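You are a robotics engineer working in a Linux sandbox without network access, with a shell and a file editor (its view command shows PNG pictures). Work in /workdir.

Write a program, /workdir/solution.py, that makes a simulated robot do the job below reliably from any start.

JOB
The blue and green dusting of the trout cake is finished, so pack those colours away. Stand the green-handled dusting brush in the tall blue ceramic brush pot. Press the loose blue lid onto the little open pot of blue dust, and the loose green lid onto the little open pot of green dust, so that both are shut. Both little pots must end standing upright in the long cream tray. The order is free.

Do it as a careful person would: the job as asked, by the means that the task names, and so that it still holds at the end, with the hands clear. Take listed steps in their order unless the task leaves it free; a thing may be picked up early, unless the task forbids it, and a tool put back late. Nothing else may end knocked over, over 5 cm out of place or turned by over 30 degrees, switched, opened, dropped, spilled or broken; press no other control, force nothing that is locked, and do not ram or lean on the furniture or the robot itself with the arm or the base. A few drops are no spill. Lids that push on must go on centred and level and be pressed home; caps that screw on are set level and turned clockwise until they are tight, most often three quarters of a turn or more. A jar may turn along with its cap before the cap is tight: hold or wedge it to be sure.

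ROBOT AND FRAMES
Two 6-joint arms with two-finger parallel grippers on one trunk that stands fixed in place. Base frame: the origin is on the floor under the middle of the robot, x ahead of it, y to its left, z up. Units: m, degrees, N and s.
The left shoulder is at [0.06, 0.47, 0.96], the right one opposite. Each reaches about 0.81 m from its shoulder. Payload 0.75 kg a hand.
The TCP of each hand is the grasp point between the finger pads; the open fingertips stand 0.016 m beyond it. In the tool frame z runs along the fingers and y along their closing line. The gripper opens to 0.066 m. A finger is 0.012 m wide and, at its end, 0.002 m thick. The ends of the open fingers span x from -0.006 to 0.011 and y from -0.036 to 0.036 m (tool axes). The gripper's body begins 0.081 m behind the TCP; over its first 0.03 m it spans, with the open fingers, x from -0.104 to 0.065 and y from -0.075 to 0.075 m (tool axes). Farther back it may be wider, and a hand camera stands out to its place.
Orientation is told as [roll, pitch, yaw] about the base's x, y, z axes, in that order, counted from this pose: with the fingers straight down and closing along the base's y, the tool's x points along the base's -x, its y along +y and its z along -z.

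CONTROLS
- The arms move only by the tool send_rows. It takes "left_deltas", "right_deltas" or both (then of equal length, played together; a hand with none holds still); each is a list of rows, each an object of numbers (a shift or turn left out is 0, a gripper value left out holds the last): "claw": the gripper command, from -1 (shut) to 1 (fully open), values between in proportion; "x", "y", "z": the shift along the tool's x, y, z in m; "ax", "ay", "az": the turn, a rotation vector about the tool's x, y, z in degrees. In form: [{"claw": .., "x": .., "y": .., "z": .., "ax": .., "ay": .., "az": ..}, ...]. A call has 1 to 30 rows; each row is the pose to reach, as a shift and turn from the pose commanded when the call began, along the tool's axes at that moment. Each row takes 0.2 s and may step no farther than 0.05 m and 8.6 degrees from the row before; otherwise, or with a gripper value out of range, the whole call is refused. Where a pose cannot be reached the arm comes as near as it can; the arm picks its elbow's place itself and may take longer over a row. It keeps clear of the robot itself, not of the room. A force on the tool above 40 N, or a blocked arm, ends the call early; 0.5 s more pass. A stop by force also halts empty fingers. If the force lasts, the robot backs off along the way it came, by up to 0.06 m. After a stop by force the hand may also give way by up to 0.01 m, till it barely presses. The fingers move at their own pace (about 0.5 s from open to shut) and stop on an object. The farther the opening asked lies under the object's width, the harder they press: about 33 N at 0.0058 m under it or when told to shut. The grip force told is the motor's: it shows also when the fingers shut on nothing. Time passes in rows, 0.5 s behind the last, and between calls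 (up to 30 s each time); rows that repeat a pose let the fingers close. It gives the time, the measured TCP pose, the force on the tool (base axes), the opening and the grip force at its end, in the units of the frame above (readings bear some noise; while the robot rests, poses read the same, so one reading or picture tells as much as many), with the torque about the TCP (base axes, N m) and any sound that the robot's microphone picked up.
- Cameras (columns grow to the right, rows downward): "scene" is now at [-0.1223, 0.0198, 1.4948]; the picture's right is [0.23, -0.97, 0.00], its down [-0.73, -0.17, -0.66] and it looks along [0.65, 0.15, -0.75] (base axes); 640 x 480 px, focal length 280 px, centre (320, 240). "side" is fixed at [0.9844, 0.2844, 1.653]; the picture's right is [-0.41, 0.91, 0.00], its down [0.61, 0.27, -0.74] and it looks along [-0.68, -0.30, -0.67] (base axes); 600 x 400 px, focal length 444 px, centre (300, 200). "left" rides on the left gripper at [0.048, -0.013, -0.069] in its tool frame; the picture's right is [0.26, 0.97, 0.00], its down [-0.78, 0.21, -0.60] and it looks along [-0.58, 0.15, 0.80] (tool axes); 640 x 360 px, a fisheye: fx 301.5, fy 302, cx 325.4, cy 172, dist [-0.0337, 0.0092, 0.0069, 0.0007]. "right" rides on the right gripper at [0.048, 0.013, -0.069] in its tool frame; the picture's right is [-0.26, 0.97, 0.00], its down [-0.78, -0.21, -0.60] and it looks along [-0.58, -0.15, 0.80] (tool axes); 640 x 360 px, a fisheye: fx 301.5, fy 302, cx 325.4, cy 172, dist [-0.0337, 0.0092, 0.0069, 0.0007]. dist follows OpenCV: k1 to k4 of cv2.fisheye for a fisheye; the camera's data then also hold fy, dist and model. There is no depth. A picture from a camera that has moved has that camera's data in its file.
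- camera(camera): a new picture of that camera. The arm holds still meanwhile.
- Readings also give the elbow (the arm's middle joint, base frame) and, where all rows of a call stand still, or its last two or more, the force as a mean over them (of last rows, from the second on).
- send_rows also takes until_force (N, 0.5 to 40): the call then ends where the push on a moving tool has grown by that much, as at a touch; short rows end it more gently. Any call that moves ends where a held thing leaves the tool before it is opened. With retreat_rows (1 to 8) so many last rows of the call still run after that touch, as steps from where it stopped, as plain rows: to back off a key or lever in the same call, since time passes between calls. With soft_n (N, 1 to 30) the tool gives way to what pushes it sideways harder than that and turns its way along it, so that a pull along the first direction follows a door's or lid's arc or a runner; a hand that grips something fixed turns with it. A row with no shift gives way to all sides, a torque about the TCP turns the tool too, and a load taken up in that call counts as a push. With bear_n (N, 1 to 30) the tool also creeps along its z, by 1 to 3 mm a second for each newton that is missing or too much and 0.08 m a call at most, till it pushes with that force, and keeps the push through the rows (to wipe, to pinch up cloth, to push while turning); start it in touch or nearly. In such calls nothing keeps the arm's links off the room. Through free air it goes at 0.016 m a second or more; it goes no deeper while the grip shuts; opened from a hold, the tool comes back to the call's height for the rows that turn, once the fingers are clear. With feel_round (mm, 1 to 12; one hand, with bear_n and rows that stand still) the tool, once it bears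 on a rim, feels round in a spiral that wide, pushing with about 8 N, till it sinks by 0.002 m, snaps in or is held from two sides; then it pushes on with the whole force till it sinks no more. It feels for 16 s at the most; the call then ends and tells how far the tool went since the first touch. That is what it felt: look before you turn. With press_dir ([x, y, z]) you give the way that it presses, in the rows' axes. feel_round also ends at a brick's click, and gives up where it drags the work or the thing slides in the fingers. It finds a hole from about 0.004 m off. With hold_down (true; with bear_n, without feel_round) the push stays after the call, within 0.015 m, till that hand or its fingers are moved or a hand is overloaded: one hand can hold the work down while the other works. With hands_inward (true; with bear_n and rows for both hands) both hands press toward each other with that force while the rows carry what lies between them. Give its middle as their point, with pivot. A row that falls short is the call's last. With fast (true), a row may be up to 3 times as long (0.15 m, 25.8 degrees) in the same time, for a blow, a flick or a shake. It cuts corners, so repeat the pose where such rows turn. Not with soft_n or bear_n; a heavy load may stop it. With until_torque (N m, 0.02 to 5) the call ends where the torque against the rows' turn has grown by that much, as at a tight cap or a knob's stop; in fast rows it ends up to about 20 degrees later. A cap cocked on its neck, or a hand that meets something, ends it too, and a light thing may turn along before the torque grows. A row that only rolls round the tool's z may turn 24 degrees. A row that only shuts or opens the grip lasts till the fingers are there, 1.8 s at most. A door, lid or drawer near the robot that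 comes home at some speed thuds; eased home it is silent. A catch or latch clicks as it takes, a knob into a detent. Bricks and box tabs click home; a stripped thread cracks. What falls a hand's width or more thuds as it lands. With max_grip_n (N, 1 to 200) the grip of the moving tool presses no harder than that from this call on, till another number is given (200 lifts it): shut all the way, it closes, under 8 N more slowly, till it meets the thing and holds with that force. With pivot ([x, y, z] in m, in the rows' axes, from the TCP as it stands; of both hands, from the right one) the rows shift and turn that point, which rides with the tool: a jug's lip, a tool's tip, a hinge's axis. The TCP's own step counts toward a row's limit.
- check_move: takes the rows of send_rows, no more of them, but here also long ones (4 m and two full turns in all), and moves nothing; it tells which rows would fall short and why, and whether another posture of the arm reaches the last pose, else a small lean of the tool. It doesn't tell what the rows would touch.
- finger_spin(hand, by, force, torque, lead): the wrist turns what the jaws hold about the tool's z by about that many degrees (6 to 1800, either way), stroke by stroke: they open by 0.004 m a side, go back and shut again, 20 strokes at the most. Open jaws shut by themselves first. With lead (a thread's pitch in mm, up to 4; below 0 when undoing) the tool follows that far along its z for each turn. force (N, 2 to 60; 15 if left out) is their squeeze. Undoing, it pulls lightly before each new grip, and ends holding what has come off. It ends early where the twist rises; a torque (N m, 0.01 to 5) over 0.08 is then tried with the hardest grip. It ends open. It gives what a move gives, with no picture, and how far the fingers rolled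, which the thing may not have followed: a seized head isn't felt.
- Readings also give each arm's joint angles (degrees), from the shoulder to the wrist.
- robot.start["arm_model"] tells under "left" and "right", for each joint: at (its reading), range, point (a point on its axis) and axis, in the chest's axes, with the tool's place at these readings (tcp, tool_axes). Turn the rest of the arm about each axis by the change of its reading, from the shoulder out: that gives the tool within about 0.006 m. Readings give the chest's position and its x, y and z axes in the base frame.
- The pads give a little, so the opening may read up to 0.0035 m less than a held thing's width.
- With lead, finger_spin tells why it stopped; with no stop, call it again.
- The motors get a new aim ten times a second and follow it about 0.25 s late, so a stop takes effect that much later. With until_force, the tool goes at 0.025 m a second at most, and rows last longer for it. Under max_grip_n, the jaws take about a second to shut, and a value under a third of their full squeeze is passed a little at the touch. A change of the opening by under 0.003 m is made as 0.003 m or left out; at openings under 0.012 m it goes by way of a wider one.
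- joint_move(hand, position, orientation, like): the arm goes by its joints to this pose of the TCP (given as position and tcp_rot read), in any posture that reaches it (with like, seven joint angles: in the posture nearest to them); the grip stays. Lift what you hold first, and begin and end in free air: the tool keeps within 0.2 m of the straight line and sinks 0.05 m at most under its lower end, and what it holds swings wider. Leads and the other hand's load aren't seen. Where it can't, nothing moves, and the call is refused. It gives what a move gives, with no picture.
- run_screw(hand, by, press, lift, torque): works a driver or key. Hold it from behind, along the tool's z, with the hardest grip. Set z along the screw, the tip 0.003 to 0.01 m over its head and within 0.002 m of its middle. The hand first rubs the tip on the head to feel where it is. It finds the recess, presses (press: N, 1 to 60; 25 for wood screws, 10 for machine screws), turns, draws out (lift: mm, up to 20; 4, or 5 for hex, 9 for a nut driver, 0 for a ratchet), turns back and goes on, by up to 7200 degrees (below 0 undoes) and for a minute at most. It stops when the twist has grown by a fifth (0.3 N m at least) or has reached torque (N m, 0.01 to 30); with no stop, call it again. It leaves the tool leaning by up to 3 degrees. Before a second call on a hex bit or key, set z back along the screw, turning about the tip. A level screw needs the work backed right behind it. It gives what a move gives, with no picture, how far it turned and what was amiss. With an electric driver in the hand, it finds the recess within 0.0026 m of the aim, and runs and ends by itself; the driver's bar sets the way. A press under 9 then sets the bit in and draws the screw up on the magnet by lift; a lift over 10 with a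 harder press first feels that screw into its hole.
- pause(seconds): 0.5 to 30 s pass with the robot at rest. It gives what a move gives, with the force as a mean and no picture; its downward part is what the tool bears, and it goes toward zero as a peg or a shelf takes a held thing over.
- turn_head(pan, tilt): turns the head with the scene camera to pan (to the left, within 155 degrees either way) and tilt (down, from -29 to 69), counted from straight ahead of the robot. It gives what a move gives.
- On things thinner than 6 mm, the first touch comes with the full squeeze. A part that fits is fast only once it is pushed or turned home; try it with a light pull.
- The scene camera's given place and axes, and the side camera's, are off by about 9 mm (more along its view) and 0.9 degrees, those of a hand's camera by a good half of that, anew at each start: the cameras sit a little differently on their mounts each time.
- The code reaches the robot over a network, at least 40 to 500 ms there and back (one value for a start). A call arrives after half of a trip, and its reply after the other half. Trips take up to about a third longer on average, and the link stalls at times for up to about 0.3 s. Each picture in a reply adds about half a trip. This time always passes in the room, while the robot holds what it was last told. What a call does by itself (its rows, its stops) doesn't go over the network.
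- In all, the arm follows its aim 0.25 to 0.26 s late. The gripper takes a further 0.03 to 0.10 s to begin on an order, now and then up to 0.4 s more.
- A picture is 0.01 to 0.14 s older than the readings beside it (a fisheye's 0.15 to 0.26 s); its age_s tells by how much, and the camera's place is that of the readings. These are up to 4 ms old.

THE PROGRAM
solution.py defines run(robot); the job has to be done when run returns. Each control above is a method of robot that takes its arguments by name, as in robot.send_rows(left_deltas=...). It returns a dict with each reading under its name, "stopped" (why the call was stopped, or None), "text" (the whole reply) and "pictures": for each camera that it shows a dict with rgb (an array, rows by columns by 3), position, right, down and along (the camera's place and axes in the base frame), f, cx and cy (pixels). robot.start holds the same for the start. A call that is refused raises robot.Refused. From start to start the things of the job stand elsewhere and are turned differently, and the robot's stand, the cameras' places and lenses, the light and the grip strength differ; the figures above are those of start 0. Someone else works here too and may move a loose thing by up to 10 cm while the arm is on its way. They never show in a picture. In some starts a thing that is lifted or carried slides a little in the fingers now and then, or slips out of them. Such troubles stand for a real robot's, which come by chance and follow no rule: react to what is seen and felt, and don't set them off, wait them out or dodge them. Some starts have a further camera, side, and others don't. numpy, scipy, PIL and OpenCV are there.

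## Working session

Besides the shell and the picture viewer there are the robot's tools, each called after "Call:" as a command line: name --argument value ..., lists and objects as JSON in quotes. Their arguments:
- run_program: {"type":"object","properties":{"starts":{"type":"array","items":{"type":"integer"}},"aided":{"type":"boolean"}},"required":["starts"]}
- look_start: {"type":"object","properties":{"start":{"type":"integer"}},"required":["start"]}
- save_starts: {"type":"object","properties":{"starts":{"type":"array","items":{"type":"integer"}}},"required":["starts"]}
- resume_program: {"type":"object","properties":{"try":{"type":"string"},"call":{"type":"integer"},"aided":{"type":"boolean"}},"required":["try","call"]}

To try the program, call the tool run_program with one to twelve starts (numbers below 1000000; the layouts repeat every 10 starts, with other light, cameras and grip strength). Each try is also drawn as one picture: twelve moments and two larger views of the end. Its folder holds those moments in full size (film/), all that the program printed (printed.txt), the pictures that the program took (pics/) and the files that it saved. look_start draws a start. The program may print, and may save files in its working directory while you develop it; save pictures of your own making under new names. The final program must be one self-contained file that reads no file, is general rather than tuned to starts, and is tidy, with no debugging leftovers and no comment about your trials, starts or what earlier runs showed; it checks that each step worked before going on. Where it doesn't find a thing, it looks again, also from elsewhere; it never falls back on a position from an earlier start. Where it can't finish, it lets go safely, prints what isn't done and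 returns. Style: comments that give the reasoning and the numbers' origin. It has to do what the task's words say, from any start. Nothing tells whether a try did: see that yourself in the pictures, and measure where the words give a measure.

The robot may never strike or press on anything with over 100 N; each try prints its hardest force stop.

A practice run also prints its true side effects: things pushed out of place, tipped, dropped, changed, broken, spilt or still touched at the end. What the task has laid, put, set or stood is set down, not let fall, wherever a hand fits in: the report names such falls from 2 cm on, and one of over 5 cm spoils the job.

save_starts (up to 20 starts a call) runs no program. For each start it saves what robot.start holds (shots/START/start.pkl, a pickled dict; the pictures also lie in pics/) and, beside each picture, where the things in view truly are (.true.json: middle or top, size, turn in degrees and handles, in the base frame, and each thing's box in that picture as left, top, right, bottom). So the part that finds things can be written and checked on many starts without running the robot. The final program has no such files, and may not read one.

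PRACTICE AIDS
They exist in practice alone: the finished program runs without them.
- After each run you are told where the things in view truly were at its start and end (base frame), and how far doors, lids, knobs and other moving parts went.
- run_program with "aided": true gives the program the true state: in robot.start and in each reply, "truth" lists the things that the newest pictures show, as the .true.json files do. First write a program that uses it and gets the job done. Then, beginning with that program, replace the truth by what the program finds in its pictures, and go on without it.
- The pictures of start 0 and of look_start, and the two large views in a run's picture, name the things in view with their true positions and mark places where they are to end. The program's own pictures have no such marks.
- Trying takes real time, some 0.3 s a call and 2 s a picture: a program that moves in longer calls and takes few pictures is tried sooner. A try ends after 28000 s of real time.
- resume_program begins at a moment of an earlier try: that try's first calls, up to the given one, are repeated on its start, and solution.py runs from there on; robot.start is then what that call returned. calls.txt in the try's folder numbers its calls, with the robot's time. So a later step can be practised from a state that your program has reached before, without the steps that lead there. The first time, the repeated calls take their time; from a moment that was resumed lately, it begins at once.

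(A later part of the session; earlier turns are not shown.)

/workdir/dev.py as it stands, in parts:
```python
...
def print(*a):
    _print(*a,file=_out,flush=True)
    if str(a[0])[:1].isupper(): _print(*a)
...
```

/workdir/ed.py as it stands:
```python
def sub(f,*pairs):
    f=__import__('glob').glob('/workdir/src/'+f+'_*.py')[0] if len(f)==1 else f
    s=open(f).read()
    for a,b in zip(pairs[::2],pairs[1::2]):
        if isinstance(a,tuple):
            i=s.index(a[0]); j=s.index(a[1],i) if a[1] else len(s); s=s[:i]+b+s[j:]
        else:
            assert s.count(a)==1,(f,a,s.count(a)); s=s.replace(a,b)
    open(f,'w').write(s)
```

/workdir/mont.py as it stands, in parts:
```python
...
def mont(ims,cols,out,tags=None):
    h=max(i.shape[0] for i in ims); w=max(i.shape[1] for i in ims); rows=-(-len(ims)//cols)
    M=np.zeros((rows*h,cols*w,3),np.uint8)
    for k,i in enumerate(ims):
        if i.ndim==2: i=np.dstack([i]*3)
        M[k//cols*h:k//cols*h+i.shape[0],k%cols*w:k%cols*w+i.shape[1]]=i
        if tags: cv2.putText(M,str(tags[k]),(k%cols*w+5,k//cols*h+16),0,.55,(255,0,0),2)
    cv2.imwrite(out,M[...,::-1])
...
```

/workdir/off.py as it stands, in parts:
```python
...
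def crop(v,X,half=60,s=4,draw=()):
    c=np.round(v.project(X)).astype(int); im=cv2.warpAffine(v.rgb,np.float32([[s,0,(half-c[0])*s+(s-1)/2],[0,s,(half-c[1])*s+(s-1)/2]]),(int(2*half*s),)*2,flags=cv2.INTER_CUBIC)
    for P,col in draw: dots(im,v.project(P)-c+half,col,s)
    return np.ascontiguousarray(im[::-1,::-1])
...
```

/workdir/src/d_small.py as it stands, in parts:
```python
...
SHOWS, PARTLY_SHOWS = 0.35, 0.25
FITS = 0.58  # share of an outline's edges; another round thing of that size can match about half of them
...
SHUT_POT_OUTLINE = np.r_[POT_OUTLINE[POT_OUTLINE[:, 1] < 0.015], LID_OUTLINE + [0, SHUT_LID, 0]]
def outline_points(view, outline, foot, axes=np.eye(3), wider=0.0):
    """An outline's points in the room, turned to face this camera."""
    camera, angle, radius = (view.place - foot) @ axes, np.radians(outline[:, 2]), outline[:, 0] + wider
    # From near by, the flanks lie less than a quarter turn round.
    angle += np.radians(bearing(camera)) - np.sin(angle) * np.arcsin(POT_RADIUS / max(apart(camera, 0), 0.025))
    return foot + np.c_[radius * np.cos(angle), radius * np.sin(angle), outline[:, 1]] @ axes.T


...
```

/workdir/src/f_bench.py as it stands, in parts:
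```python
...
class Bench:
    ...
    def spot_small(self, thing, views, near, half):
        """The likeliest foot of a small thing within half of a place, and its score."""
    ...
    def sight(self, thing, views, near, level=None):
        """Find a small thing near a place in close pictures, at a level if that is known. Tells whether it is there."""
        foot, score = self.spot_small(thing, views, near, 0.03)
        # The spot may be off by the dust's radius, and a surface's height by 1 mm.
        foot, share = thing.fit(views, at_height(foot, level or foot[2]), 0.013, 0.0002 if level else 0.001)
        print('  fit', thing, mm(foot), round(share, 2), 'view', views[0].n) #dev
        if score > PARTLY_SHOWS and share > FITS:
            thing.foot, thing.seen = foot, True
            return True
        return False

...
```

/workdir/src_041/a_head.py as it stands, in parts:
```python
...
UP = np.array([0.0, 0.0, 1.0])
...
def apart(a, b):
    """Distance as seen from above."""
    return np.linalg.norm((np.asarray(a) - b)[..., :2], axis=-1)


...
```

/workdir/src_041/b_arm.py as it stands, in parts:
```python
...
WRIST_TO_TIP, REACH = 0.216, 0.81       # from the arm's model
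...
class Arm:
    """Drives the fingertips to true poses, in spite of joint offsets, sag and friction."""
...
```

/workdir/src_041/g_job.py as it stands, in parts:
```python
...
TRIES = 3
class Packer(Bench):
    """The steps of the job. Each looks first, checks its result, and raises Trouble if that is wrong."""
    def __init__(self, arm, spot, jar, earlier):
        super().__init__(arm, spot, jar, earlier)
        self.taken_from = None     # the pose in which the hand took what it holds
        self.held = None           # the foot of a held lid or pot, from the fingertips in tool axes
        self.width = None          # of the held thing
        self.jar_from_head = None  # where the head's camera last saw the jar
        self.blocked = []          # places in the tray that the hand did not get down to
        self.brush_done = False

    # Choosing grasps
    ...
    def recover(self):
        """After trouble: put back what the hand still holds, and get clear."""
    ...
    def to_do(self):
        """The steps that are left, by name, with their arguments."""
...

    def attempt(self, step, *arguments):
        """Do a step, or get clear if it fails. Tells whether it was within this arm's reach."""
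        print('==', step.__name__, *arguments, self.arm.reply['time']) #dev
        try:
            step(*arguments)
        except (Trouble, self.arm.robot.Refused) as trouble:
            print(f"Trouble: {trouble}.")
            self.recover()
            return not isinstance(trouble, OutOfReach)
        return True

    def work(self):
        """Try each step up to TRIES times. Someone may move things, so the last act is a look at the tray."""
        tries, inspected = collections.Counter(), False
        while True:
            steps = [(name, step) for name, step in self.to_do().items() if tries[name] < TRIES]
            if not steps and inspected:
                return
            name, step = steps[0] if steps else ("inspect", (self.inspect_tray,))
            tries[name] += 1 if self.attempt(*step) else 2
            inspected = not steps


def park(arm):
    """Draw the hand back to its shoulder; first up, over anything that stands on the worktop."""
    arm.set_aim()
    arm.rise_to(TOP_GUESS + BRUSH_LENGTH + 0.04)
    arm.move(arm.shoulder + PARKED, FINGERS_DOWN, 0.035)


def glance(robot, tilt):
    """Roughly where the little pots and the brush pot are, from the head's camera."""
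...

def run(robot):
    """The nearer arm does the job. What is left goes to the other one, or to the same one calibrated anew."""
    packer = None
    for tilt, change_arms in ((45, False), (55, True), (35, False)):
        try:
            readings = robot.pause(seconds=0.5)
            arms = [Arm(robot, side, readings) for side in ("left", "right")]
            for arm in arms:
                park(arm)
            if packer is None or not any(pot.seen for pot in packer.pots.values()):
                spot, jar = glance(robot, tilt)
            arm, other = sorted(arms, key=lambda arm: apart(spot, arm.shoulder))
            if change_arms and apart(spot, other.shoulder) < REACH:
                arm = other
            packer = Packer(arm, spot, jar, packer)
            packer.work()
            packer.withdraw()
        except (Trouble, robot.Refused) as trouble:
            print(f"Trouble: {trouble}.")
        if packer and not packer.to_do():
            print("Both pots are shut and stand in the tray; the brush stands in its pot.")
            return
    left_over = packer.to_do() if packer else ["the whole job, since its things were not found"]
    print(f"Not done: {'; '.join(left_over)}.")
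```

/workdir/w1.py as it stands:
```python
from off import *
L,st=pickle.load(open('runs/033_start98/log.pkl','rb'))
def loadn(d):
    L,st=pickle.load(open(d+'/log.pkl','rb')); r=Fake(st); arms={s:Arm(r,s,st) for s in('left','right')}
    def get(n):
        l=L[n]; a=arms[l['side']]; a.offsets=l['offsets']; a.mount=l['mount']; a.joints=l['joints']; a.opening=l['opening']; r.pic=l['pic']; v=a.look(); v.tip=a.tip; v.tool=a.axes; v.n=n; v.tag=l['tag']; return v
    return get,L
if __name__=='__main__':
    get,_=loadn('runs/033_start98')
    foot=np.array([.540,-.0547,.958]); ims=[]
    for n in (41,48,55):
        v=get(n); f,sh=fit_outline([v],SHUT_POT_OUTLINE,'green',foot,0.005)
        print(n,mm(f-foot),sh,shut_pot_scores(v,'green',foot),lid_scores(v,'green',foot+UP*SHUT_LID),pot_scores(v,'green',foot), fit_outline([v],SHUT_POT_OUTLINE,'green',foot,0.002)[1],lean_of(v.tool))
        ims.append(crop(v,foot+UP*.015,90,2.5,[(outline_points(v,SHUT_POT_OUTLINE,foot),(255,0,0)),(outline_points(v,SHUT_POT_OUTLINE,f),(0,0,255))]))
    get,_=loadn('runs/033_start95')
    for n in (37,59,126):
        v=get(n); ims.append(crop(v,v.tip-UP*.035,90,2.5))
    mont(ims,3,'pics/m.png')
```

```bash
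cd /workdir && cat > /tmp/e.py <<'E'
import sys; sys.path.insert(0,'/workdir')
from ed import sub
sub('f','self.spot_small(thing, views, near, 0.03)','self.spot_small(thing, views, near, 0.02)',
'        if score > PARTLY_SHOWS and share > FITS:\n','        if share > FITS and score + share > 1:  # the fainter its colour, the better its outline must fit\n')
sub('g','''        self.brush_done = False
''','''        self.brush_done = self.fell_short = False
''',
('    def attempt(','def park('),'''    def attempt(self, step, *arguments):
        """Do a step, or get clear if it fails. Returns how many tries that uses up: lack of reach seldom mends."""
        print('==', step.__name__, *arguments, self.arm.reply['time']) #dev
        try:
            step(*arguments)
        except (Trouble, self.arm.robot.Refused) as trouble:
            print(f"Trouble: {trouble}.")
            self.recover()
            if isinstance(trouble, OutOfReach):
                self.fell_short = True
                return 2
        return 1

    def work(self):
        """Try each step up to TRIES times. Someone may move things, so the last act is a look at the tray."""
        tries, inspected = collections.Counter(), False
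        while True:
            steps = [(name, step) for name, step in self.to_do().items() if tries[name] < TRIES]
            if not steps and inspected:
                return
            name, step = steps[0] if steps else ("inspect", (self.inspect_tray,))
            tries[name] += self.attempt(*step)
            inspected = not steps


''',
('def run(robot):','            packer = Packer(arm'),'''def run(robot):
    """The nearer arm does the job. What is left it tries again, calibrated anew; or else the other arm does."""
    packer = None
    for tilt, last_round in ((45, False), (55, False), (35, True)):
        try:
            readings = robot.pause(seconds=0.5)
            arms = [Arm(robot, side, readings) for side in ("left", "right")]
            for arm in arms:
                park(arm)
            if packer is None or not any(pot.seen for pot in packer.pots.values()):
                spot, jar = glance(robot, tilt)
            arm, other = sorted(arms, key=lambda arm: apart(spot, arm.shoulder))
            had_its_turn = packer and packer.arm.side == arm.side and (packer.fell_short or last_round)
            if had_its_turn and apart(spot, other.shoulder) < REACH:
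                arm = other
''')
E
python3 /tmp/e.py; ./mk; tail -28 src/g_job.py; cat st.py
```

```text
1696 solution.py
    return (blue + green) / 2, jar


def run(robot):
    """The nearer arm does the job. What is left it tries again, calibrated anew; or else the other arm does."""
    packer = None
    for tilt, last_round in ((45, False), (55, False), (35, True)):
        try:
            readings = robot.pause(seconds=0.5)
            arms = [Arm(robot, side, readings) for side in ("left", "right")]
            for arm in arms:
                park(arm)
            if packer is None or not any(pot.seen for pot in packer.pots.values()):
                spot, jar = glance(robot, tilt)
            arm, other = sorted(arms, key=lambda arm: apart(spot, arm.shoulder))
            had_its_turn = packer and packer.arm.side == arm.side and (packer.fell_short or last_round)
            if had_its_turn and apart(spot, other.shoulder) < REACH:
                arm = other
            packer = Packer(arm, spot, jar, packer)
            packer.work()
            packer.withdraw()
        except (Trouble, robot.Refused) as trouble:
            print(f"Trouble: {trouble}.")
        if packer and not packer.to_do():
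            print("Both pots are shut and stand in the tray; the brush stands in its pot.")
            return
    left_over = packer.to_do() if packer else ["the whole job, since its things were not found"]
    print(f"Not done: {'; '.join(left_over)}.")
import sys,re,numpy as np
for d in sys.argv[1:]:
    t=open(d+'/dev.txt').read(); out=[]
    for part in re.split('== ',t):
        if part.startswith('shut'):
            out.append(part.split()[1][0]+str(set(re.findall(r'lean (\d+)',part)[:1])).strip("{}'")+':'+' '.join(f'{a}/{b}' for a,b in zip(re.findall(r'seat t .*\n(?:\s+TRUE lid-pot \[([-\d.]+, [-\d.]+))?',part),re.findall(r'rise ([\d.]+)',part))).replace(', ',',')+' p'+','.join(re.findall(r'press (\d+) .*snap',part)))
    F=lambda r:[float(x) for x in re.findall(r,t)] or [-1]
    print(d.split('start')[1],*out,'| spot',min(F(r'spot .* 0\.0\d+ \[.*\] ([\d.]+)')),'fit',min(F(r'fit .*\] ([\d.]+)')),'take',min(F(r'take .*\] ([\d.]+)')),'tray',min(F(r'tray .*\] [-\d.]+ ([\d.]+)')),'board',min(F(r'board .*\] [-\d.]+ ([\d.]+)')),'jar',min(F(r'\njar .*\] ([\d.]+)')),'brush',F(r'\nbrush .*\] [-\d.]+ ([\d.]+)')[-1],re.findall(r'in jar (\[.*\])',t)[-1].replace('np.int64',''),'touch',len(re.findall('   touch',t)),*re.findall('Trouble.*',t))
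```

Call:
run_program --starts '[600,601,602,603,604,605,606,607,608,609,38,208]'

```text
start 600: the program ran to its end; ended at 441 s after 225 calls; force stops 0; side effects: none; picture: runs/043_start600/film.png
truly, at the start (base frame, m): dusting brush middle [0.377, 0.164, 0.912], turned 2.0 degrees; brush pot middle [0.38, 0.027, 0.957], turned 89.0 degrees; blue dust pot middle [0.619, 0.192, 0.967], turned 56.0 degrees; pot tray top [0.512, 0.162, 0.908], turned -84.0 degrees; green dust pot middle [0.582, 0.278, 0.967], turned 30.0 degrees; pink dust pot middle [0.401, -0.248, 0.92], turned 109.0 degrees; green pot lid middle [0.531, 0.311, 0.956], turned 89.0 degrees; pot tray middle [0.512, 0.162, 0.912], turned -84.0 degrees; work sheet middle [0.481, -0.224, 0.905], its own corners [[0.638, -0.415, 0.906], [0.614, -0.015, 0.906], [0.324, -0.033, 0.905], [0.348, -0.432, 0.905]], 100% lying open; trout cake middle [0.618, 0.427, 0.993], turned 114.0 degrees; wooden turntable middle [0.583, 0.45, 0.932], turned to -0.0 degrees (shut 0.0, open 360.0); mixing dish middle [0.536, -0.209, 0.912], turned 89.0 degrees; blue pot lid middle [0.641, 0.24, 0.956], turned 89.0 degrees; cake board middle [0.63, 0.429, 0.947], turned 114.0 degrees
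truly, at the end (base frame, m): dusting brush middle [0.398, 0.018, 1.003], turned -124.0 degrees; brush pot middle [0.38, 0.027, 0.957], turned 89.0 degrees; blue dust pot middle [0.501, 0.148, 0.923], turned 48.0 degrees; pot tray top [0.512, 0.162, 0.908], turned -84.0 degrees; green dust pot middle [0.512, 0.1, 0.923], turned 12.0 degrees; trout cake middle [0.618, 0.428, 0.993], turned 115.0 degrees; pink dust pot middle [0.401, -0.248, 0.92], turned 109.0 degrees; wooden turntable middle [0.583, 0.45, 0.932], turned to 0.8 degrees (shut 0.0, open 360.0); cake board middle [0.63, 0.429, 0.947], turned 115.0 degrees; work sheet middle [0.481, -0.224, 0.905], its own corners [[0.638, -0.415, 0.906], [0.614, -0.015, 0.906], [0.324, -0.033, 0.905], [0.348, -0.432, 0.905]], 100% lying open; mixing dish middle [0.536, -0.209, 0.912], turned 89.0 degrees
truly, parts that move: wooden turntable turns from 0 (shut) to 360 (open) degrees: -0 at the start, -0 to 1 on the way, 0.8 at the end
Both pots are shut and stand in the tray; the brush stands in its pot.

start 601: the program ran to its end; ended at 415 s after 234 calls; force stops 0; side effects: none; picture: runs/043_start601/film.png
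truly, at the start (base frame, m): dusting brush middle [0.365, 0.174, 0.907], turned 9.0 degrees; brush pot middle [0.45, 0.065, 0.953], turned -174.0 degrees; blue dust pot middle [0.602, 0.23, 0.963], turned 63.0 degrees; pot tray top [0.616, 0.185, 0.904], turned 111.0 degrees; green dust pot middle [0.556, 0.311, 0.963], turned 37.0 degrees; green pot lid middle [0.502, 0.338, 0.951], turned 96.0 degrees; pink dust pot middle [0.436, -0.232, 0.915], turned 116.0 degrees; trout cake middle [0.574, 0.463, 0.988], turned 121.0 degrees; blue pot lid middle [0.618, 0.28, 0.951], turned 96.0 degrees; wooden turntable middle [0.537, 0.482, 0.928], turned to -0.0 degrees (shut 0.0, open 360.0); cake board middle [0.586, 0.467, 0.943], turned 121.0 degrees; work sheet middle [0.513, -0.199, 0.901], its own corners [[0.691, -0.37, 0.901], [0.621, 0.023, 0.901], [0.336, -0.027, 0.901], [0.405, -0.421, 0.901]], 100% lying open; pot tray middle [0.616, 0.185, 0.908], turned 111.0 degrees
truly, at the end (base frame, m): dusting brush middle [0.47, 0.06, 0.998], turned -126.0 degrees; brush pot middle [0.45, 0.065, 0.953], turned -174.0 degrees; blue dust pot middle [0.657, 0.152, 0.919], turned 40.0 degrees; pot tray top [0.616, 0.185, 0.904], turned 111.0 degrees; green dust pot middle [0.622, 0.11, 0.919], turned 23.0 degrees; trout cake middle [0.574, 0.464, 0.988], turned 122.0 degrees; wooden turntable middle [0.537, 0.482, 0.928], turned to 0.6 degrees (shut 0.0, open 360.0); cake board middle [0.586, 0.467, 0.943], turned 122.0 degrees; pink dust pot middle [0.436, -0.232, 0.915], turned 116.0 degrees; work sheet middle [0.513, -0.199, 0.901], its own corners [[0.691, -0.37, 0.901], [0.621, 0.023, 0.901], [0.336, -0.027, 0.901], [0.405, -0.421, 0.901]], 100% lying open
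truly, parts that move: wooden turntable turns from 0 (shut) to 360 (open) degrees: -0 at the start, -0 to 0.8 on the way, 0.6 at the end
Both pots are shut and stand in the tray; the brush stands in its pot.

start 602: the program ran to its end; ended at 475 s after 228 calls; force stops 0; side effects: none; picture: runs/043_start602/film.png
truly, at the start (base frame, m): dusting brush middle [0.323, -0.557, 0.897], turned -2.0 degrees; brush pot middle [0.316, -0.694, 0.943], turned 85.0 degrees; blue dust pot middle [0.566, -0.547, 0.953], turned 52.0 degrees; pot tray top [0.549, -0.624, 0.894], turned 110.0 degrees; green dust pot middle [0.536, -0.458, 0.953], turned 26.0 degrees; teal pot lid middle [0.392, 0.378, 0.918], turned 85.0 degrees; teal dust pot middle [0.392, 0.378, 0.905], turned 85.0 degrees; white pot lid middle [0.386, 0.299, 0.918], turned 85.0 degrees; white dust pot middle [0.386, 0.299, 0.905], turned 85.0 degrees; green pot lid middle [0.488, -0.422, 0.941], turned 85.0 degrees; trout cake middle [0.582, -0.312, 0.979], turned 110.0 degrees; yellow pot lid middle [0.379, 0.219, 0.918], turned 85.0 degrees; yellow dust pot middle [0.379, 0.219, 0.905], turned 85.0 degrees; ramekin middle [0.578, 0.444, 0.914], turned 85.0 degrees; wooden turntable middle [0.549, -0.286, 0.918], turned to -0.0 degrees (shut 0.0, open 360.0); sponge middle [0.578, 0.313, 0.907]
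truly, at the end (base frame, m): dusting brush middle [0.334, -0.704, 0.989], turned -123.0 degrees; brush pot middle [0.316, -0.694, 0.943], turned 85.0 degrees; blue dust pot middle [0.593, -0.682, 0.909], turned 39.0 degrees; pot tray top [0.549, -0.624, 0.894], turned 110.0 degrees; green dust pot middle [0.553, -0.644, 0.909], turned 6.0 degrees; teal pot lid middle [0.392, 0.378, 0.918], turned 85.0 degrees; teal dust pot middle [0.392, 0.378, 0.905], turned 85.0 degrees; white pot lid middle [0.386, 0.299, 0.918], turned 85.0 degrees; white dust pot middle [0.386, 0.299, 0.905], turned 85.0 degrees; yellow pot lid middle [0.379, 0.219, 0.918], turned 85.0 degrees; trout cake middle [0.582, -0.312, 0.979], turned 110.0 degrees; yellow dust pot middle [0.379, 0.219, 0.905], turned 85.0 degrees; ramekin middle [0.578, 0.444, 0.914], turned 85.0 degrees; green pot lid middle [0.553, -0.644, 0.922], turned 46.0 degrees; wooden turntable middle [0.549, -0.286, 0.918], turned to -0.2 degrees (shut 0.0, open 360.0); pot tray middle [0.549, -0.624, 0.898], turned 110.0 degrees
truly, parts that move: wooden turntable turns from 0 (shut) to 360 (open) degrees: -0 at the start, -0.5 to 0.4 on the way, -0.2 at the end
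Both pots are shut and stand in the tray; the brush stands in its pot.

start 603: the program ran to its end; ended at 430 s after 223 calls; force stops 0; side effects: none; picture: runs/043_start603/film.png
truly, at the start (base frame, m): dusting brush middle [0.391, 0.134, 0.911], turned 2.0 degrees; brush pot middle [0.392, -0.004, 0.957], turned 89.0 degrees; blue dust pot middle [0.633, 0.158, 0.967], turned 56.0 degrees; pot tray top [0.563, 0.104, 0.907], turned -74.0 degrees; green dust pot middle [0.597, 0.245, 0.967], turned 30.0 degrees; pink dust pot middle [0.41, -0.279, 0.919], turned 109.0 degrees; green pot lid middle [0.547, 0.278, 0.955], turned 89.0 degrees; work sheet middle [0.49, -0.256, 0.905], its own corners [[0.644, -0.449, 0.905], [0.625, -0.049, 0.905], [0.336, -0.063, 0.904], [0.355, -0.462, 0.905]], 100% lying open; pot tray middle [0.563, 0.104, 0.911], turned -74.0 degrees; mixing dish middle [0.545, -0.242, 0.912], turned 89.0 degrees; pink pot lid middle [0.457, -0.155, 0.907], turned 89.0 degrees; blue pot lid middle [0.655, 0.206, 0.955], turned 89.0 degrees; trout cake middle [0.635, 0.393, 0.992], turned 114.0 degrees
truly, at the end (base frame, m): dusting brush middle [0.412, -0.008, 1.002], turned -119.0 degrees; brush pot middle [0.392, -0.004, 0.957], turned 89.0 degrees; blue dust pot middle [0.572, 0.032, 0.923], turned 45.0 degrees; pot tray top [0.563, 0.104, 0.907], turned -74.0 degrees; green dust pot middle [0.547, 0.078, 0.923], turned 24.0 degrees; pink dust pot middle [0.41, -0.279, 0.919], turned 109.0 degrees; trout cake middle [0.636, 0.394, 0.992], turned 115.0 degrees; wooden turntable middle [0.6, 0.417, 0.931], turned to 1.2 degrees (shut 0.0, open 360.0); work sheet middle [0.49, -0.256, 0.905], its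 own corners [[0.644, -0.449, 0.905], [0.625, -0.049, 0.905], [0.336, -0.063, 0.904], [0.355, -0.462, 0.905]], 100% lying open; cake board middle [0.647, 0.396, 0.946], turned 115.0 degrees; mixing dish middle [0.545, -0.242, 0.912], turned 89.0 degrees; pink pot lid middle [0.457, -0.155, 0.907], turned 89.0 degrees
truly, parts that move: wooden turntable turns from 0 (shut) to 360 (open) degrees: -0 at the start, -0 to 1.3 on the way, 1.2 at the end
Both pots are shut and stand in the tray; the brush stands in its pot.

start 604: the program ran to its end; ended at 459 s after 226 calls; force stops 0; side effects: none; picture: runs/043_start604/film.png
truly, at the start (base frame, m): dusting brush middle [0.325, 0.21, 0.9], turned 6.0 degrees; brush pot middle [0.336, 0.073, 0.946], turned 93.0 degrees; blue dust pot middle [0.564, 0.252, 0.955], turned 60.0 degrees; pot tray top [0.515, 0.155, 0.896], turned -161.0 degrees; green dust pot middle [0.522, 0.336, 0.955], turned 34.0 degrees; green pot lid middle [0.47, 0.365, 0.944], turned 93.0 degrees; pink dust pot middle [0.374, -0.201, 0.908], turned 113.0 degrees; trout cake middle [0.549, 0.487, 0.981], turned 118.0 degrees; blue pot lid middle [0.583, 0.301, 0.944], turned 93.0 degrees; wooden turntable middle [0.512, 0.508, 0.92], turned to -0.0 degrees (shut 0.0, open 360.0); pot tray middle [0.515, 0.155, 0.9], turned -161.0 degrees; cake board middle [0.561, 0.489, 0.935], turned 118.0 degrees; work sheet middle [0.453, -0.171, 0.893], its own corners [[0.621, -0.352, 0.894], [0.572, 0.045, 0.894], [0.285, 0.009, 0.893], [0.334, -0.388, 0.893]], 100% lying open
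truly, at the end (base frame, m): dusting brush middle [0.357, 0.068, 0.991], turned -99.0 degrees; brush pot middle [0.337, 0.071, 0.946], turned 93.0 degrees; blue dust pot middle [0.563, 0.15, 0.911], turned 52.0 degrees; pot tray top [0.515, 0.155, 0.896], turned -161.0 degrees; green dust pot middle [0.473, 0.14, 0.911], turned 13.0 degrees; trout cake middle [0.55, 0.489, 0.981], turned 121.0 degrees; wooden turntable middle [0.512, 0.508, 0.92], turned to 2.9 degrees (shut 0.0, open 360.0); cake board middle [0.561, 0.492, 0.935], turned 121.0 degrees; pink dust pot middle [0.374, -0.201, 0.908], turned 113.0 degrees; work sheet middle [0.453, -0.171, 0.893], its own corners [[0.621, -0.352, 0.894], [0.572, 0.045, 0.894], [0.285, 0.009, 0.893], [0.334, -0.388, 0.893]], 100% lying open; green pot lid middle [0.473, 0.14, 0.925], turned 28.0 degrees
truly, parts that move: wooden turntable turns from 0 (shut) to 360 (open) degrees: -0 at the start, -0 to 2.9 on the way, 2.9 at the end
Both pots are shut and stand in the tray; the brush stands in its pot.

start 605: the program ran to its end; ended at 422 s after 224 calls; force stops 0; side effects: none; picture: runs/043_start605/film.png
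truly, at the start (base frame, m): dusting brush middle [0.328, 0.214, 0.915], turned 10.0 degrees; brush pot middle [0.348, 0.078, 0.961], turned 97.0 degrees; blue dust pot middle [0.564, 0.272, 0.971], turned 64.0 degrees; pot tray top [0.609, 0.208, 0.911], turned -34.0 degrees; green dust pot middle [0.517, 0.353, 0.971], turned 38.0 degrees; green pot lid middle [0.463, 0.379, 0.959], turned 97.0 degrees; blue pot lid middle [0.58, 0.322, 0.959], turned 97.0 degrees; pink dust pot middle [0.404, -0.192, 0.923], turned 117.0 degrees; trout cake middle [0.534, 0.505, 0.996], turned 122.0 degrees; wooden turntable middle [0.496, 0.524, 0.935], turned to -0.0 degrees (shut 0.0, open 360.0); cake board middle [0.545, 0.508, 0.95], turned 122.0 degrees; pot tray middle [0.609, 0.208, 0.915], turned -34.0 degrees; work sheet middle [0.48, -0.158, 0.909], its own corners [[0.66, -0.328, 0.909], [0.586, 0.065, 0.909], [0.301, 0.012, 0.908], [0.375, -0.381, 0.909]], 100% lying open
truly, at the end (base frame, m): dusting brush middle [0.37, 0.075, 1.006], turned -106.0 degrees; brush pot middle [0.349, 0.076, 0.961], turned 96.0 degrees; blue dust pot middle [0.656, 0.177, 0.927], turned 60.0 degrees; pot tray top [0.609, 0.208, 0.911], turned -34.0 degrees; green dust pot middle [0.603, 0.191, 0.927], turned 25.0 degrees; trout cake middle [0.535, 0.506, 0.996], turned 124.0 degrees; wooden turntable middle [0.496, 0.524, 0.935], turned to 2.3 degrees (shut 0.0, open 360.0); cake board middle [0.546, 0.51, 0.95], turned 124.0 degrees; pink dust pot middle [0.404, -0.192, 0.923], turned 117.0 degrees; work sheet middle [0.48, -0.158, 0.909], its own corners [[0.66, -0.328, 0.909], [0.586, 0.065, 0.909], [0.301, 0.012, 0.908], [0.375, -0.381, 0.909]], 100% lying open
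truly, parts that move: wooden turntable turns from 0 (shut) to 360 (open) degrees: -0 at the start, -0 to 2.3 on the way, 2.3 at the end
Both pots are shut and stand in the tray; the brush stands in its pot.

start 606: the program ran to its end; ended at 424 s after 224 calls; force stops 0; side effects: none; picture: runs/043_start606/film.png
truly, at the start (base frame, m): dusting brush middle [0.358, 0.155, 0.904], turned 1.0 degrees; brush pot middle [0.358, 0.018, 0.95], turned 89.0 degrees; blue dust pot middle [0.6, 0.178, 0.96], turned 56.0 degrees; pot tray top [0.543, 0.097, 0.901], turned -159.0 degrees; green dust pot middle [0.565, 0.266, 0.96], turned 30.0 degrees; green pot lid middle [0.515, 0.299, 0.948], turned 89.0 degrees; pink dust pot middle [0.375, -0.258, 0.912], turned 109.0 degrees; trout cake middle [0.603, 0.414, 0.985], turned 114.0 degrees; work sheet middle [0.456, -0.235, 0.898], its own corners [[0.609, -0.428, 0.898], [0.592, -0.029, 0.898], [0.302, -0.041, 0.898], [0.319, -0.441, 0.898]], 100% lying open; wooden turntable middle [0.568, 0.438, 0.925], turned to -0.0 degrees (shut 0.0, open 360.0); mixing dish middle [0.511, -0.221, 0.905], turned 89.0 degrees; blue pot lid middle [0.623, 0.226, 0.948], turned 89.0 degrees; cake board middle [0.615, 0.415, 0.94], turned 114.0 degrees; pot tray middle [0.543, 0.097, 0.905], turned -159.0 degrees; pink pot lid middle [0.423, -0.134, 0.9], turned 89.0 degrees
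truly, at the end (base frame, m): dusting brush middle [0.378, 0.012, 0.995], turned -97.0 degrees; brush pot middle [0.358, 0.018, 0.95], turned 89.0 degrees; blue dust pot middle [0.521, 0.067, 0.916], turned 43.0 degrees; pot tray top [0.543, 0.097, 0.901], turned -159.0 degrees; green dust pot middle [0.471, 0.089, 0.916], turned 9.0 degrees; trout cake middle [0.603, 0.414, 0.985], turned 113.0 degrees; pink dust pot middle [0.375, -0.258, 0.912], turned 109.0 degrees; wooden turntable middle [0.568, 0.438, 0.925], turned to -0.4 degrees (shut 0.0, open 360.0); work sheet middle [0.456, -0.235, 0.898], its own corners [[0.609, -0.428, 0.898], [0.592, -0.029, 0.898], [0.302, -0.041, 0.898], [0.319, -0.441, 0.898]], 100% lying open; cake board middle [0.615, 0.415, 0.94], turned 113.0 degrees; mixing dish middle [0.511, -0.221, 0.905], turned 89.0 degrees
truly, parts that move: wooden turntable turns from 0 (shut) to 360 (open) degrees: -0 at the start, -0.8 to 0.2 on the way, -0.4 at the end
Both pots are shut and stand in the tray; the brush stands in its pot.

start 607: the program ran to its end; ended at 475 s after 226 calls; force stops 0; side effects: none; picture: runs/043_start607/film.png
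truly, at the start (base frame, m): dusting brush middle [0.42, 0.216, 0.903], turned 0.0 degrees; brush pot middle [0.418, 0.079, 0.949], turned 87.0 degrees; blue dust pot middle [0.662, 0.235, 0.959], turned 54.0 degrees; pot tray top [0.663, 0.177, 0.9], turned 12.0 degrees; green dust pot middle [0.629, 0.323, 0.959], turned 28.0 degrees; green pot lid middle [0.579, 0.357, 0.947], turned 87.0 degrees; pink dust pot middle [0.43, -0.197, 0.911], turned 107.0 degrees; work sheet middle [0.511, -0.175, 0.897], its own corners [[0.661, -0.372, 0.897], [0.651, 0.028, 0.897], [0.361, 0.021, 0.897], [0.371, -0.379, 0.897]], 100% lying open
truly, at the end (base frame, m): dusting brush middle [0.438, 0.074, 0.994], turned -114.0 degrees; brush pot middle [0.418, 0.078, 0.949], turned 88.0 degrees; blue dust pot middle [0.649, 0.143, 0.915], turned 26.0 degrees; pot tray top [0.663, 0.177, 0.9], turned 12.0 degrees; green dust pot middle [0.594, 0.136, 0.915], turned 61.0 degrees; trout cake middle [0.67, 0.47, 0.985], turned 112.0 degrees; pink dust pot middle [0.43, -0.197, 0.911], turned 107.0 degrees; wooden turntable middle [0.636, 0.495, 0.924], turned to -0.7 degrees (shut 0.0, open 360.0); cake board middle [0.682, 0.471, 0.939], turned 112.0 degrees
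truly, parts that move: wooden turntable turns from 0 (shut) to 360 (open) degrees: -0 at the start, -0.7 to 0.2 on the way, -0.7 at the end
Both pots are shut and stand in the tray; the brush stands in its pot.

start 608: the program ran to its end; ended at 459 s after 235 calls; force stops 0; side effects: none; picture: runs/043_start608/film.png
truly, at the start (base frame, m): dusting brush middle [0.324, -0.157, 0.916], turned -3.0 degrees; brush pot middle [0.391, -0.277, 0.962], turned -115.0 degrees; blue dust pot middle [0.567, -0.151, 0.972], turned 51.0 degrees; pot tray top [0.582, -0.206, 0.912], turned 157.0 degrees; green dust pot middle [0.538, -0.061, 0.972], turned 25.0 degrees; black pot lid middle [0.384, 0.529, 0.937], turned 84.0 degrees; black dust pot middle [0.384, 0.529, 0.924], turned 84.0 degrees; yellow pot lid middle [0.393, 0.618, 0.937], turned 84.0 degrees; yellow dust pot middle [0.393, 0.618, 0.924], turned 84.0 degrees; flat brush middle [0.389, -0.401, 0.913], turned -90.0 degrees; white dust pot middle [0.401, 0.698, 0.924], turned 84.0 degrees; green pot lid middle [0.491, -0.024, 0.96], turned 84.0 degrees; pink pot lid middle [0.368, -0.449, 0.912], turned 84.0 degrees; water glass middle [0.57, 0.581, 0.947], turned 84.0 degrees; blue pot lid middle [0.593, -0.105, 0.96], turned 84.0 degrees; pot tray middle [0.582, -0.206, 0.916], turned 157.0 degrees
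truly, at the end (base frame, m): dusting brush middle [0.403, -0.261, 1.007], turned -30.0 degrees; brush pot middle [0.391, -0.277, 0.962], turned -115.0 degrees; blue dust pot middle [0.655, -0.219, 0.928], turned 42.0 degrees; pot tray top [0.582, -0.206, 0.912], turned 157.0 degrees; green dust pot middle [0.61, -0.238, 0.928], turned 8.0 degrees; black pot lid middle [0.384, 0.529, 0.937], turned 84.0 degrees; black dust pot middle [0.384, 0.529, 0.924], turned 84.0 degrees; pink dust pot middle [0.311, -0.569, 0.924], turned 104.0 degrees; pink pot lid middle [0.368, -0.449, 0.912], turned 84.0 degrees; yellow pot lid middle [0.393, 0.618, 0.937], turned 84.0 degrees; flat brush middle [0.389, -0.401, 0.913], turned -90.0 degrees; work sheet middle [0.393, -0.552, 0.91], its own corners [[0.533, -0.756, 0.91], [0.544, -0.357, 0.91], [0.254, -0.348, 0.909], [0.243, -0.748, 0.91]], 100% lying open; yellow dust pot middle [0.393, 0.618, 0.924], turned 84.0 degrees; mixing dish middle [0.45, -0.543, 0.917], turned 84.0 degrees; white dust pot middle [0.401, 0.698, 0.924], turned 84.0 degrees; water glass middle [0.57, 0.581, 0.947], turned 84.0 degrees
truly, parts that move: wooden turntable turns from 0 (shut) to 360 (open) degrees: -0 at the start, -0.7 to 0.3 on the way, -0.2 at the end
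Both pots are shut and stand in the tray; the brush stands in its pot.

start 609: the program ran to its end; ended at 418 s after 225 calls; force stops 0; side effects: none; picture: runs/043_start609/film.png
truly, at the start (base frame, m): dusting brush middle [0.341, 0.157, 0.899], turned 4.0 degrees; brush pot middle [0.347, 0.019, 0.945], turned 91.0 degrees; blue dust pot middle [0.581, 0.191, 0.954], turned 58.0 degrees; pot tray top [0.53, 0.104, 0.895], turned 79.0 degrees; green dust pot middle [0.542, 0.276, 0.954], turned 32.0 degrees; green pot lid middle [0.491, 0.307, 0.943], turned 91.0 degrees; pink dust pot middle [0.376, -0.255, 0.907], turned 111.0 degrees; work sheet middle [0.456, -0.229, 0.892], its own corners [[0.618, -0.415, 0.893], [0.582, -0.017, 0.893], [0.294, -0.042, 0.892], [0.329, -0.441, 0.892]], 100% lying open; pot tray middle [0.53, 0.104, 0.899], turned 79.0 degrees; blue pot lid middle [0.602, 0.239, 0.943], turned 91.0 degrees; trout cake middle [0.574, 0.426, 0.98], turned 116.0 degrees; mixing dish middle [0.51, -0.213, 0.899], turned 91.0 degrees; wooden turntable middle [0.538, 0.448, 0.919], turned to -0.0 degrees (shut 0.0, open 360.0); pink pot lid middle [0.419, -0.129, 0.895], turned 91.0 degrees; cake board middle [0.586, 0.428, 0.934], turned 116.0 degrees
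truly, at the end (base frame, m): dusting brush middle [0.367, 0.013, 0.99], turned -143.0 degrees; brush pot middle [0.347, 0.019, 0.945], turned 91.0 degrees; blue dust pot middle [0.546, 0.081, 0.91], turned 38.0 degrees; pot tray top [0.53, 0.104, 0.895], turned 79.0 degrees; green dust pot middle [0.508, 0.041, 0.91], turned 10.0 degrees; trout cake middle [0.574, 0.427, 0.98], turned 117.0 degrees; wooden turntable middle [0.538, 0.448, 0.919], turned to 1.3 degrees (shut 0.0, open 360.0); pink dust pot middle [0.376, -0.255, 0.907], turned 111.0 degrees; cake board middle [0.586, 0.429, 0.934], turned 117.0 degrees; work sheet middle [0.456, -0.229, 0.892], its own corners [[0.618, -0.415, 0.893], [0.582, -0.017, 0.893], [0.294, -0.042, 0.892], [0.329, -0.441, 0.892]], 100% lying open; mixing dish middle [0.51, -0.213, 0.899], turned 91.0 degrees
truly, parts that move: wooden turntable turns from 0 (shut) to 360 (open) degrees: -0 at the start, -0.2 to 1.4 on the way, 1.3 at the end
Both pots are shut and stand in the tray; the brush stands in its pot.

start 38: the program ran to its end; ended at 466 s after 226 calls; force stops 0; side effects: none; picture: runs/043_start38/film.png
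truly, at the start (base frame, m): dusting brush middle [0.334, -0.058, 0.897], turned -3.0 degrees; brush pot middle [0.401, -0.177, 0.943], turned -115.0 degrees; blue dust pot middle [0.577, -0.051, 0.952], turned 51.0 degrees; pot tray top [0.592, -0.107, 0.893], turned 157.0 degrees; green dust pot middle [0.548, 0.038, 0.952], turned 25.0 degrees; black pot lid middle [0.394, 0.628, 0.918], turned 84.0 degrees; black dust pot middle [0.394, 0.628, 0.904], turned 84.0 degrees; flat brush middle [0.398, -0.302, 0.894], turned -90.0 degrees; pink pot lid middle [0.378, -0.35, 0.893], turned 84.0 degrees; yellow dust pot middle [0.403, 0.718, 0.904], turned 84.0 degrees; green pot lid middle [0.5, 0.075, 0.941], turned 84.0 degrees; pink dust pot middle [0.321, -0.47, 0.905], turned 104.0 degrees; pot tray middle [0.592, -0.107, 0.897], turned 157.0 degrees; trout cake middle [0.597, 0.183, 0.978], turned 109.0 degrees; work sheet middle [0.403, -0.453, 0.89], its own corners [[0.542, -0.657, 0.891], [0.554, -0.257, 0.891], [0.264, -0.249, 0.89], [0.252, -0.649, 0.89]], 100% lying open; blue pot lid middle [0.603, -0.005, 0.941], turned 84.0 degrees
truly, at the end (base frame, m): dusting brush middle [0.415, -0.163, 0.988], turned -11.0 degrees; brush pot middle [0.401, -0.177, 0.943], turned -115.0 degrees; blue dust pot middle [0.664, -0.117, 0.908], turned 42.0 degrees; green dust pot middle [0.619, -0.14, 0.908], turned 10.0 degrees; pink dust pot middle [0.321, -0.47, 0.905], turned 104.0 degrees; work sheet middle [0.403, -0.453, 0.89], its own corners [[0.542, -0.657, 0.891], [0.554, -0.257, 0.891], [0.264, -0.249, 0.89], [0.252, -0.649, 0.89]], 100% lying open; black pot lid middle [0.394, 0.628, 0.918], turned 84.0 degrees; pink pot lid middle [0.378, -0.35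, 0.893], turned 84.0 degrees; mixing dish middle [0.459, -0.443, 0.898], turned 84.0 degrees; black dust pot middle [0.394, 0.628, 0.904], turned 84.0 degrees; flat brush middle [0.398, -0.302, 0.894], turned -90.0 degrees; yellow dust pot middle [0.403, 0.718, 0.904], turned 84.0 degrees; trout cake middle [0.597, 0.183, 0.978], turned 108.0 degrees; white pot lid middle [0.411, 0.797, 0.918], turned 84.0 degrees; water glass middle [0.58, 0.68, 0.928], turned 84.0 degrees; white dust pot middle [0.411, 0.797, 0.904], turned 84.0 degrees
truly, parts that move: wooden turntable turns from 0 (shut) to 360 (open) degrees: -0 at the start, -1.2 to -0 on the way, -1 at the end
Both pots are shut and stand in the tray; the brush stands in its pot.

start 208: the program ran to its end; ended at 1011 s after 451 calls; force stops 0; side effects: none; picture: runs/043_start208/film.png
truly, at the start (base frame, m): dusting brush middle [0.353, 0.141, 0.899], turned -3.0 degrees; brush pot middle [0.421, 0.022, 0.945], turned -115.0 degrees; blue dust pot middle [0.596, 0.148, 0.955], turned 51.0 degrees; pot tray top [0.612, 0.092, 0.895], turned 157.0 degrees; green dust pot middle [0.568, 0.237, 0.955], turned 25.0 degrees; pink dust pot middle [0.341, -0.271, 0.907], turned 104.0 degrees; green pot lid middle [0.52, 0.274, 0.943], turned 84.0 degrees; work sheet middle [0.423, -0.254, 0.893], its own corners [[0.562, -0.458, 0.893], [0.573, -0.058, 0.893], [0.284, -0.05, 0.893], [0.272, -0.45, 0.893]], 100% lying open; mixing dish middle [0.479, -0.244, 0.9], turned 84.0 degrees; blue pot lid middle [0.623, 0.194, 0.943], turned 84.0 degrees; pink pot lid middle [0.398, -0.151, 0.895], turned 84.0 degrees; trout cake middle [0.617, 0.382, 0.98], turned 109.0 degrees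; flat brush middle [0.418, -0.103, 0.896], turned -90.0 degrees; pot tray middle [0.612, 0.092, 0.899], turned 157.0 degrees; wooden turntable middle [0.584, 0.409, 0.919], turned to -0.0 degrees (shut 0.0, open 360.0)
truly, at the end (base frame, m): dusting brush middle [0.441, 0.018, 0.99], turned -114.0 degrees; brush pot middle [0.421, 0.022, 0.945], turned -115.0 degrees; blue dust pot middle [0.582, 0.07, 0.911], turned 25.0 degrees; pot tray top [0.612, 0.092, 0.895], turned 157.0 degrees; green dust pot middle [0.618, 0.056, 0.911], turned 24.0 degrees; pink dust pot middle [0.341, -0.271, 0.907], turned 104.0 degrees; trout cake middle [0.617, 0.383, 0.98], turned 110.0 degrees; work sheet middle [0.423, -0.254, 0.893], its own corners [[0.562, -0.458, 0.893], [0.573, -0.058, 0.893], [0.284, -0.05, 0.893], [0.272, -0.45, 0.893]], 100% lying open; wooden turntable middle [0.584, 0.409, 0.919], turned to 0.5 degrees (shut 0.0, open 360.0); mixing dish middle [0.479, -0.244, 0.9], turned 84.0 degrees; cake board middle [0.629, 0.383, 0.934], turned 110.0 degrees; pink pot lid middle [0.398, -0.151, 0.895], turned 84.0 degrees
truly, parts that move: wooden turntable turns from 0 (shut) to 360 (open) degrees: -0 at the start, -0 to 1 on the way, 0.5 at the end
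Trouble: the blue shut pot was not found.
Trouble: the blue shut pot was not found.
Trouble: the blue shut pot was not found.
Trouble: the blue shut pot was not found.
Both pots are shut and stand in the tray; the brush stands in its pot.
```

```bash
cd /workdir && r=$(ls runs | tail -1 | cut -c1-3); python3 st.py runs/${r}_start*
```

```text
208 g14:/25.9 p20 b30:/25.9 p20 | spot 0.49 fit 0.52 take 0.77 tray 0.44 board 0.35 jar 0.72 brush 0.95 [(455), (558), (573)] touch 5 Trouble: the blue shut pot was not found. Trouble: the blue shut pot was not found. Trouble: the blue shut pot was not found. Trouble: the blue shut pot was not found.
38 g50:/25.1 p20 b50:/26.0 p20 | spot 0.4 fit 0.64 take 0.68 tray 0.45 board 0.3 jar 0.17 brush 0.92 [(481), (616), (0)] touch 5
600 g14:/25.8 p20 b30:/25.6 p20 | spot 0.45 fit 0.77 take 0.65 tray 0.42 board 0.34 jar 0.5 brush 0.91 [(0), (587), (565)] touch 5
601 g10:/26.1 p25 b22:/28.4 /25.9 p20 | spot 0.52 fit 0.79 take 0.78 tray 0.26 board 0.34 jar 0.61 brush 0.95 [(94), (606), (554)] touch 5
602 g11:/26.0 p20 b10:/25.7 p20 | spot 0.49 fit 0.74 take 0.75 tray 0.44 board 0.21 jar 0.58 brush 0.89 [(522), (492), (0)] touch 5
603 g18:/26.3 p20 b38:/25.9 p14 | spot 0.58 fit 0.84 take 0.59 tray 0.42 board 0.34 jar 0.55 brush 0.91 [(11), (562), (568)] touch 5
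604 g11:/25.8 p14 b11:/25.8 p14 | spot 0.45 fit 0.79 take 0.81 tray 0.66 board 0.31 jar 0.6 brush 0.92 [(56), (531), (535)] touch 7
605 g11:/26.0 p14 b11:/25.7 p25 | spot 0.57 fit 0.8 take 0.71 tray 0.49 board 0.35 jar 0.6 brush 0.92 [(0), (566), (604)] touch 5
606 g10:/26.2 p25 b26:/26.2 p14 | spot 0.61 fit 0.81 take 0.68 tray 0.58 board 0.31 jar 0.6 brush 0.91 [(151), (581), (602)] touch 5
607 g22:/25.8 p20 b34:/26.1 p14 | spot 0.64 fit 0.78 take 0.63 tray 0.43 board 0.33 jar 0.61 brush 0.91 [(0), (511), (531)] touch 5
608 g34:/25.6 p20 b34:/28.3 /26.0 p25 | spot 0.49 fit 0.72 take 0.77 tray 0.47 board 0.36 jar 0.04 brush 0.91 [(412), (611), (0)] touch 5
609 g10:/26.4 p14 b19:/26.0 p25 | spot 0.48 fit 0.82 take 0.76 tray 0.34 board 0.31 jar 0.69 brush 0.92 [(0), (525), (525)] touch 5
```

```bash
cd /workdir && sed -n '/== stow blue/,$p' runs/043_start208/dev.txt | grep -E 'plan |fit|spot|==|set|top' | cut -c1-130 | head -60; grep -E 'tray|known' runs/043_start601/dev.txt
```

```text
== stow blue 309.6
  spot the green shut pot 0.008 [628.6, 58.2, 897.6] 0.6
  spot the blue shut pot 0.02 [611.4, 151.0, 942.6] 0.73
  fit the blue shut pot [610.5, 151.6, 943.2] 0.92 view 56
plan [587.8, 75.9, 897.6] [-3.2, 3.6] [34]
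set t 362.8 [1.5, -0.8, 4.8] D [0.0, -0.4, -0.3, -0.0, -0.0, 0.1] F [-16.0, 10.0, 1.0] w 0.0321 32.8
  spot the blue shut pot 0.02 [593.8, 73.9, 897.6] 0.59
  fit the blue shut pot [592.0, 74.1, 899.1] 0.53 view 61
  spot the blue shut pot 0.15 [592.8, 72.9, 897.6] 0.44
  spot the blue shut pot 0.02 [593.8, 73.9, 897.6] 0.52
  fit the blue shut pot [592.0, 74.1, 899.1] 0.53 view 67
  spot the blue shut pot 0.3 [591.8, 72.9, 897.6] 0.37
  spot the blue shut pot 0.02 [593.8, 74.9, 897.6] 0.59
  fit the blue shut pot [592.2, 74.1, 898.8] 0.55 view 73
== stow blue 440.7
  spot the green shut pot 0.008 [629.9, 57.8, 897.6] 0.51
  spot the blue shut pot 0.02 [593.8, 73.9, 897.6] 0.59
  fit the blue shut pot [592.2, 74.0, 898.8] 0.53 view 79
  spot the blue shut pot 0.15 [593.1, 73.2, 897.6] 0.42
  spot the blue shut pot 0.02 [594.1, 74.2, 897.6] 0.51
  fit the blue shut pot [591.9, 74.1, 898.9] 0.55 view 85
  spot the blue shut pot 0.3 [591.1, 73.2, 897.6] 0.38
  spot the blue shut pot 0.02 [594.1, 74.2, 897.6] 0.5
  fit the blue shut pot [592.0, 74.1, 899.1] 0.54 view 91
== stow blue 529.5
  spot the green shut pot 0.008 [629.9, 57.8, 897.6] 0.49
  spot the blue shut pot 0.02 [593.8, 73.9, 897.6] 0.56
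  fit the blue shut pot [592.0, 74.1, 899.1] 0.52 view 97
  spot the blue shut pot 0.15 [592.4, 74.5, 897.6] 0.43
  spot the blue shut pot 0.02 [594.4, 74.5, 897.6] 0.57
  fit the blue shut pot [592.0, 74.0, 899.2] 0.52 view 103
  spot the blue shut pot 0.3 [591.8, 72.9, 897.6] 0.41
  spot the blue shut pot 0.02 [593.8, 73.9, 897.6] 0.55
  fit the blue shut pot [592.0, 74.1, 899.0] 0.52 view 109
== stand_brush 618.7
plan brush (np.float64(0.04765284376842708), (1, 30))
plan brush (np.float64(0.04765284376842708), (1, 30))
== inspect_tray 713.5
  spot the green shut pot 0.008 [630.3, 58.4, 897.6] 0.62
top 0.8934122326362443 left [ 0.  -0.  -0.2 -1.2 -1.8  1.3  0.1  0. ] [-2.6 -3.6 -7.  -0.2  0.2 -0.3]
  spot the blue shut pot 0.2 [591.5, 73.6, 897.4] 0.51
  spot the green shut pot 0.2 [628.5, 58.9, 897.4] 0.62
== stow green 805.7
  spot the green shut pot 0.02 [632.0, 58.2, 897.4] 0.58
  fit the green shut pot [628.0, 60.0, 899.2] 0.63 view 150
== stow blue 855.0
  spot the green shut pot 0.008 [629.6, 58.4, 897.4] 0.58
  spot the blue shut pot 0.02 [592.5, 73.6, 897.4] 0.54
  fit the blue shut pot [592.4, 74.1, 898.1] 0.57 view 156
  spot the blue shut pot 0.15 [592.2, 74.3, 897.4] 0.42
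  spot the blue shut pot 0.02 [589.5, 75.0, 897.4] 0.55
  fit the blue shut pot [592.2, 74.0, 898.2] 0.54 view 162
  spot the blue shut pot 0.3 [592.2, 74.3, 897.4] 0.38
  spot the blue shut pot 0.02 [590.2, 74.3, 897.4] 0.52
  fit the blue shut pot [592.4, 73.9, 898.1] 0.55 view 168
== stow blue 946.7
  spot the green shut pot 0.008 [629.3, 59.3, 897.4] 0.54
  spot the blue shut pot 0.02 [592.5, 73.6, 897.4] 0.55
  fit the blue shut pot [592.4, 74.1, 898.0] 0.58 view 174
== stand_brush 975.5
tray [618.5, 187.0, 915.4] 111.0 0.36 view 6
tray [619.9, 186.4, 915.4] 110.5 0.47 view 31
  known [619.9, 186.4, 915.4] 110.5 0.47
tray [621.3, 185.3, 915.4] 109.5 0.39 view 56
  known [621.3, 185.3, 915.4] 109.5 0.39
== inspect_tray 398.2
tray [621.5, 185.2, 915.4] 109.5 0.26 view 81
  known [621.5, 185.2, 915.4] 109.5 0.26
Both pots are shut and stand in the tray; the brush stands in its pot.
```

```bash
cd /workdir && grep -E '^plan \[|^tray|^board' runs/043_start208/dev.txt | head -12;  grep -E '^plan \[' runs/033_start208/dev.txt runs/027_start48/dev.txt; cat > w9.py <<'E'
from w1 import *
get,_=loadn('runs/043_start208'); foot=np.array([.592,.0741,.8991]); ims=[]
for n in (61,62,63):
    v=get(n); ims.append(crop(v,foot+UP*.015,60,3.75,[(outline_points(v,SHUT_POT_OUTLINE,foot),(255,0,0))]))
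for n in (61,64,65):
    v=get(n); ims.append(crop(v,foot+UP*.015,150,1.5))
mont(ims,3,'pics/m.png')
E
python3 w9.py
```

```text
board [633.1, 384.4, 942.6] 110.0 0.47
board [634.1, 387.4, 942.6] 109.625 0.36
tray [623.1, 96.4, 907.6] 157.5 0.52 view 6
board [636.0, 387.2, 942.6] 110.75 0.35
tray [622.9, 95.9, 907.6] 157.5 0.66 view 31
plan [628.0, 61.3, 897.6] [-1.2, 6.5] [42]
board [637.6, 389.4, 942.6] 110.375 0.36
tray [621.3, 94.7, 907.6] 158.0 0.55 view 53
plan [587.8, 75.9, 897.6] [-3.2, 3.6] [34]
board [636.8, 387.5, 942.6] 110.0 0.38
tray [623.9, 94.6, 907.6] 157.5 0.55 view 76
board [637.6, 389.4, 942.6] 110.0 0.36
runs/033_start208/dev.txt:plan [617.3, 65.7, 897.4] [-1.6, 6.5] [42]
runs/033_start208/dev.txt:plan [655.7, 75.6, 897.4] [-3.0, 25.0] [46]
runs/027_start48/dev.txt:plan [615.6, 65.2, 895.6] [-1.6, 6.5] [42]
runs/027_start48/dev.txt:plan [662.3, 80.3, 895.6] [-3.0, 24.1] [46]
```

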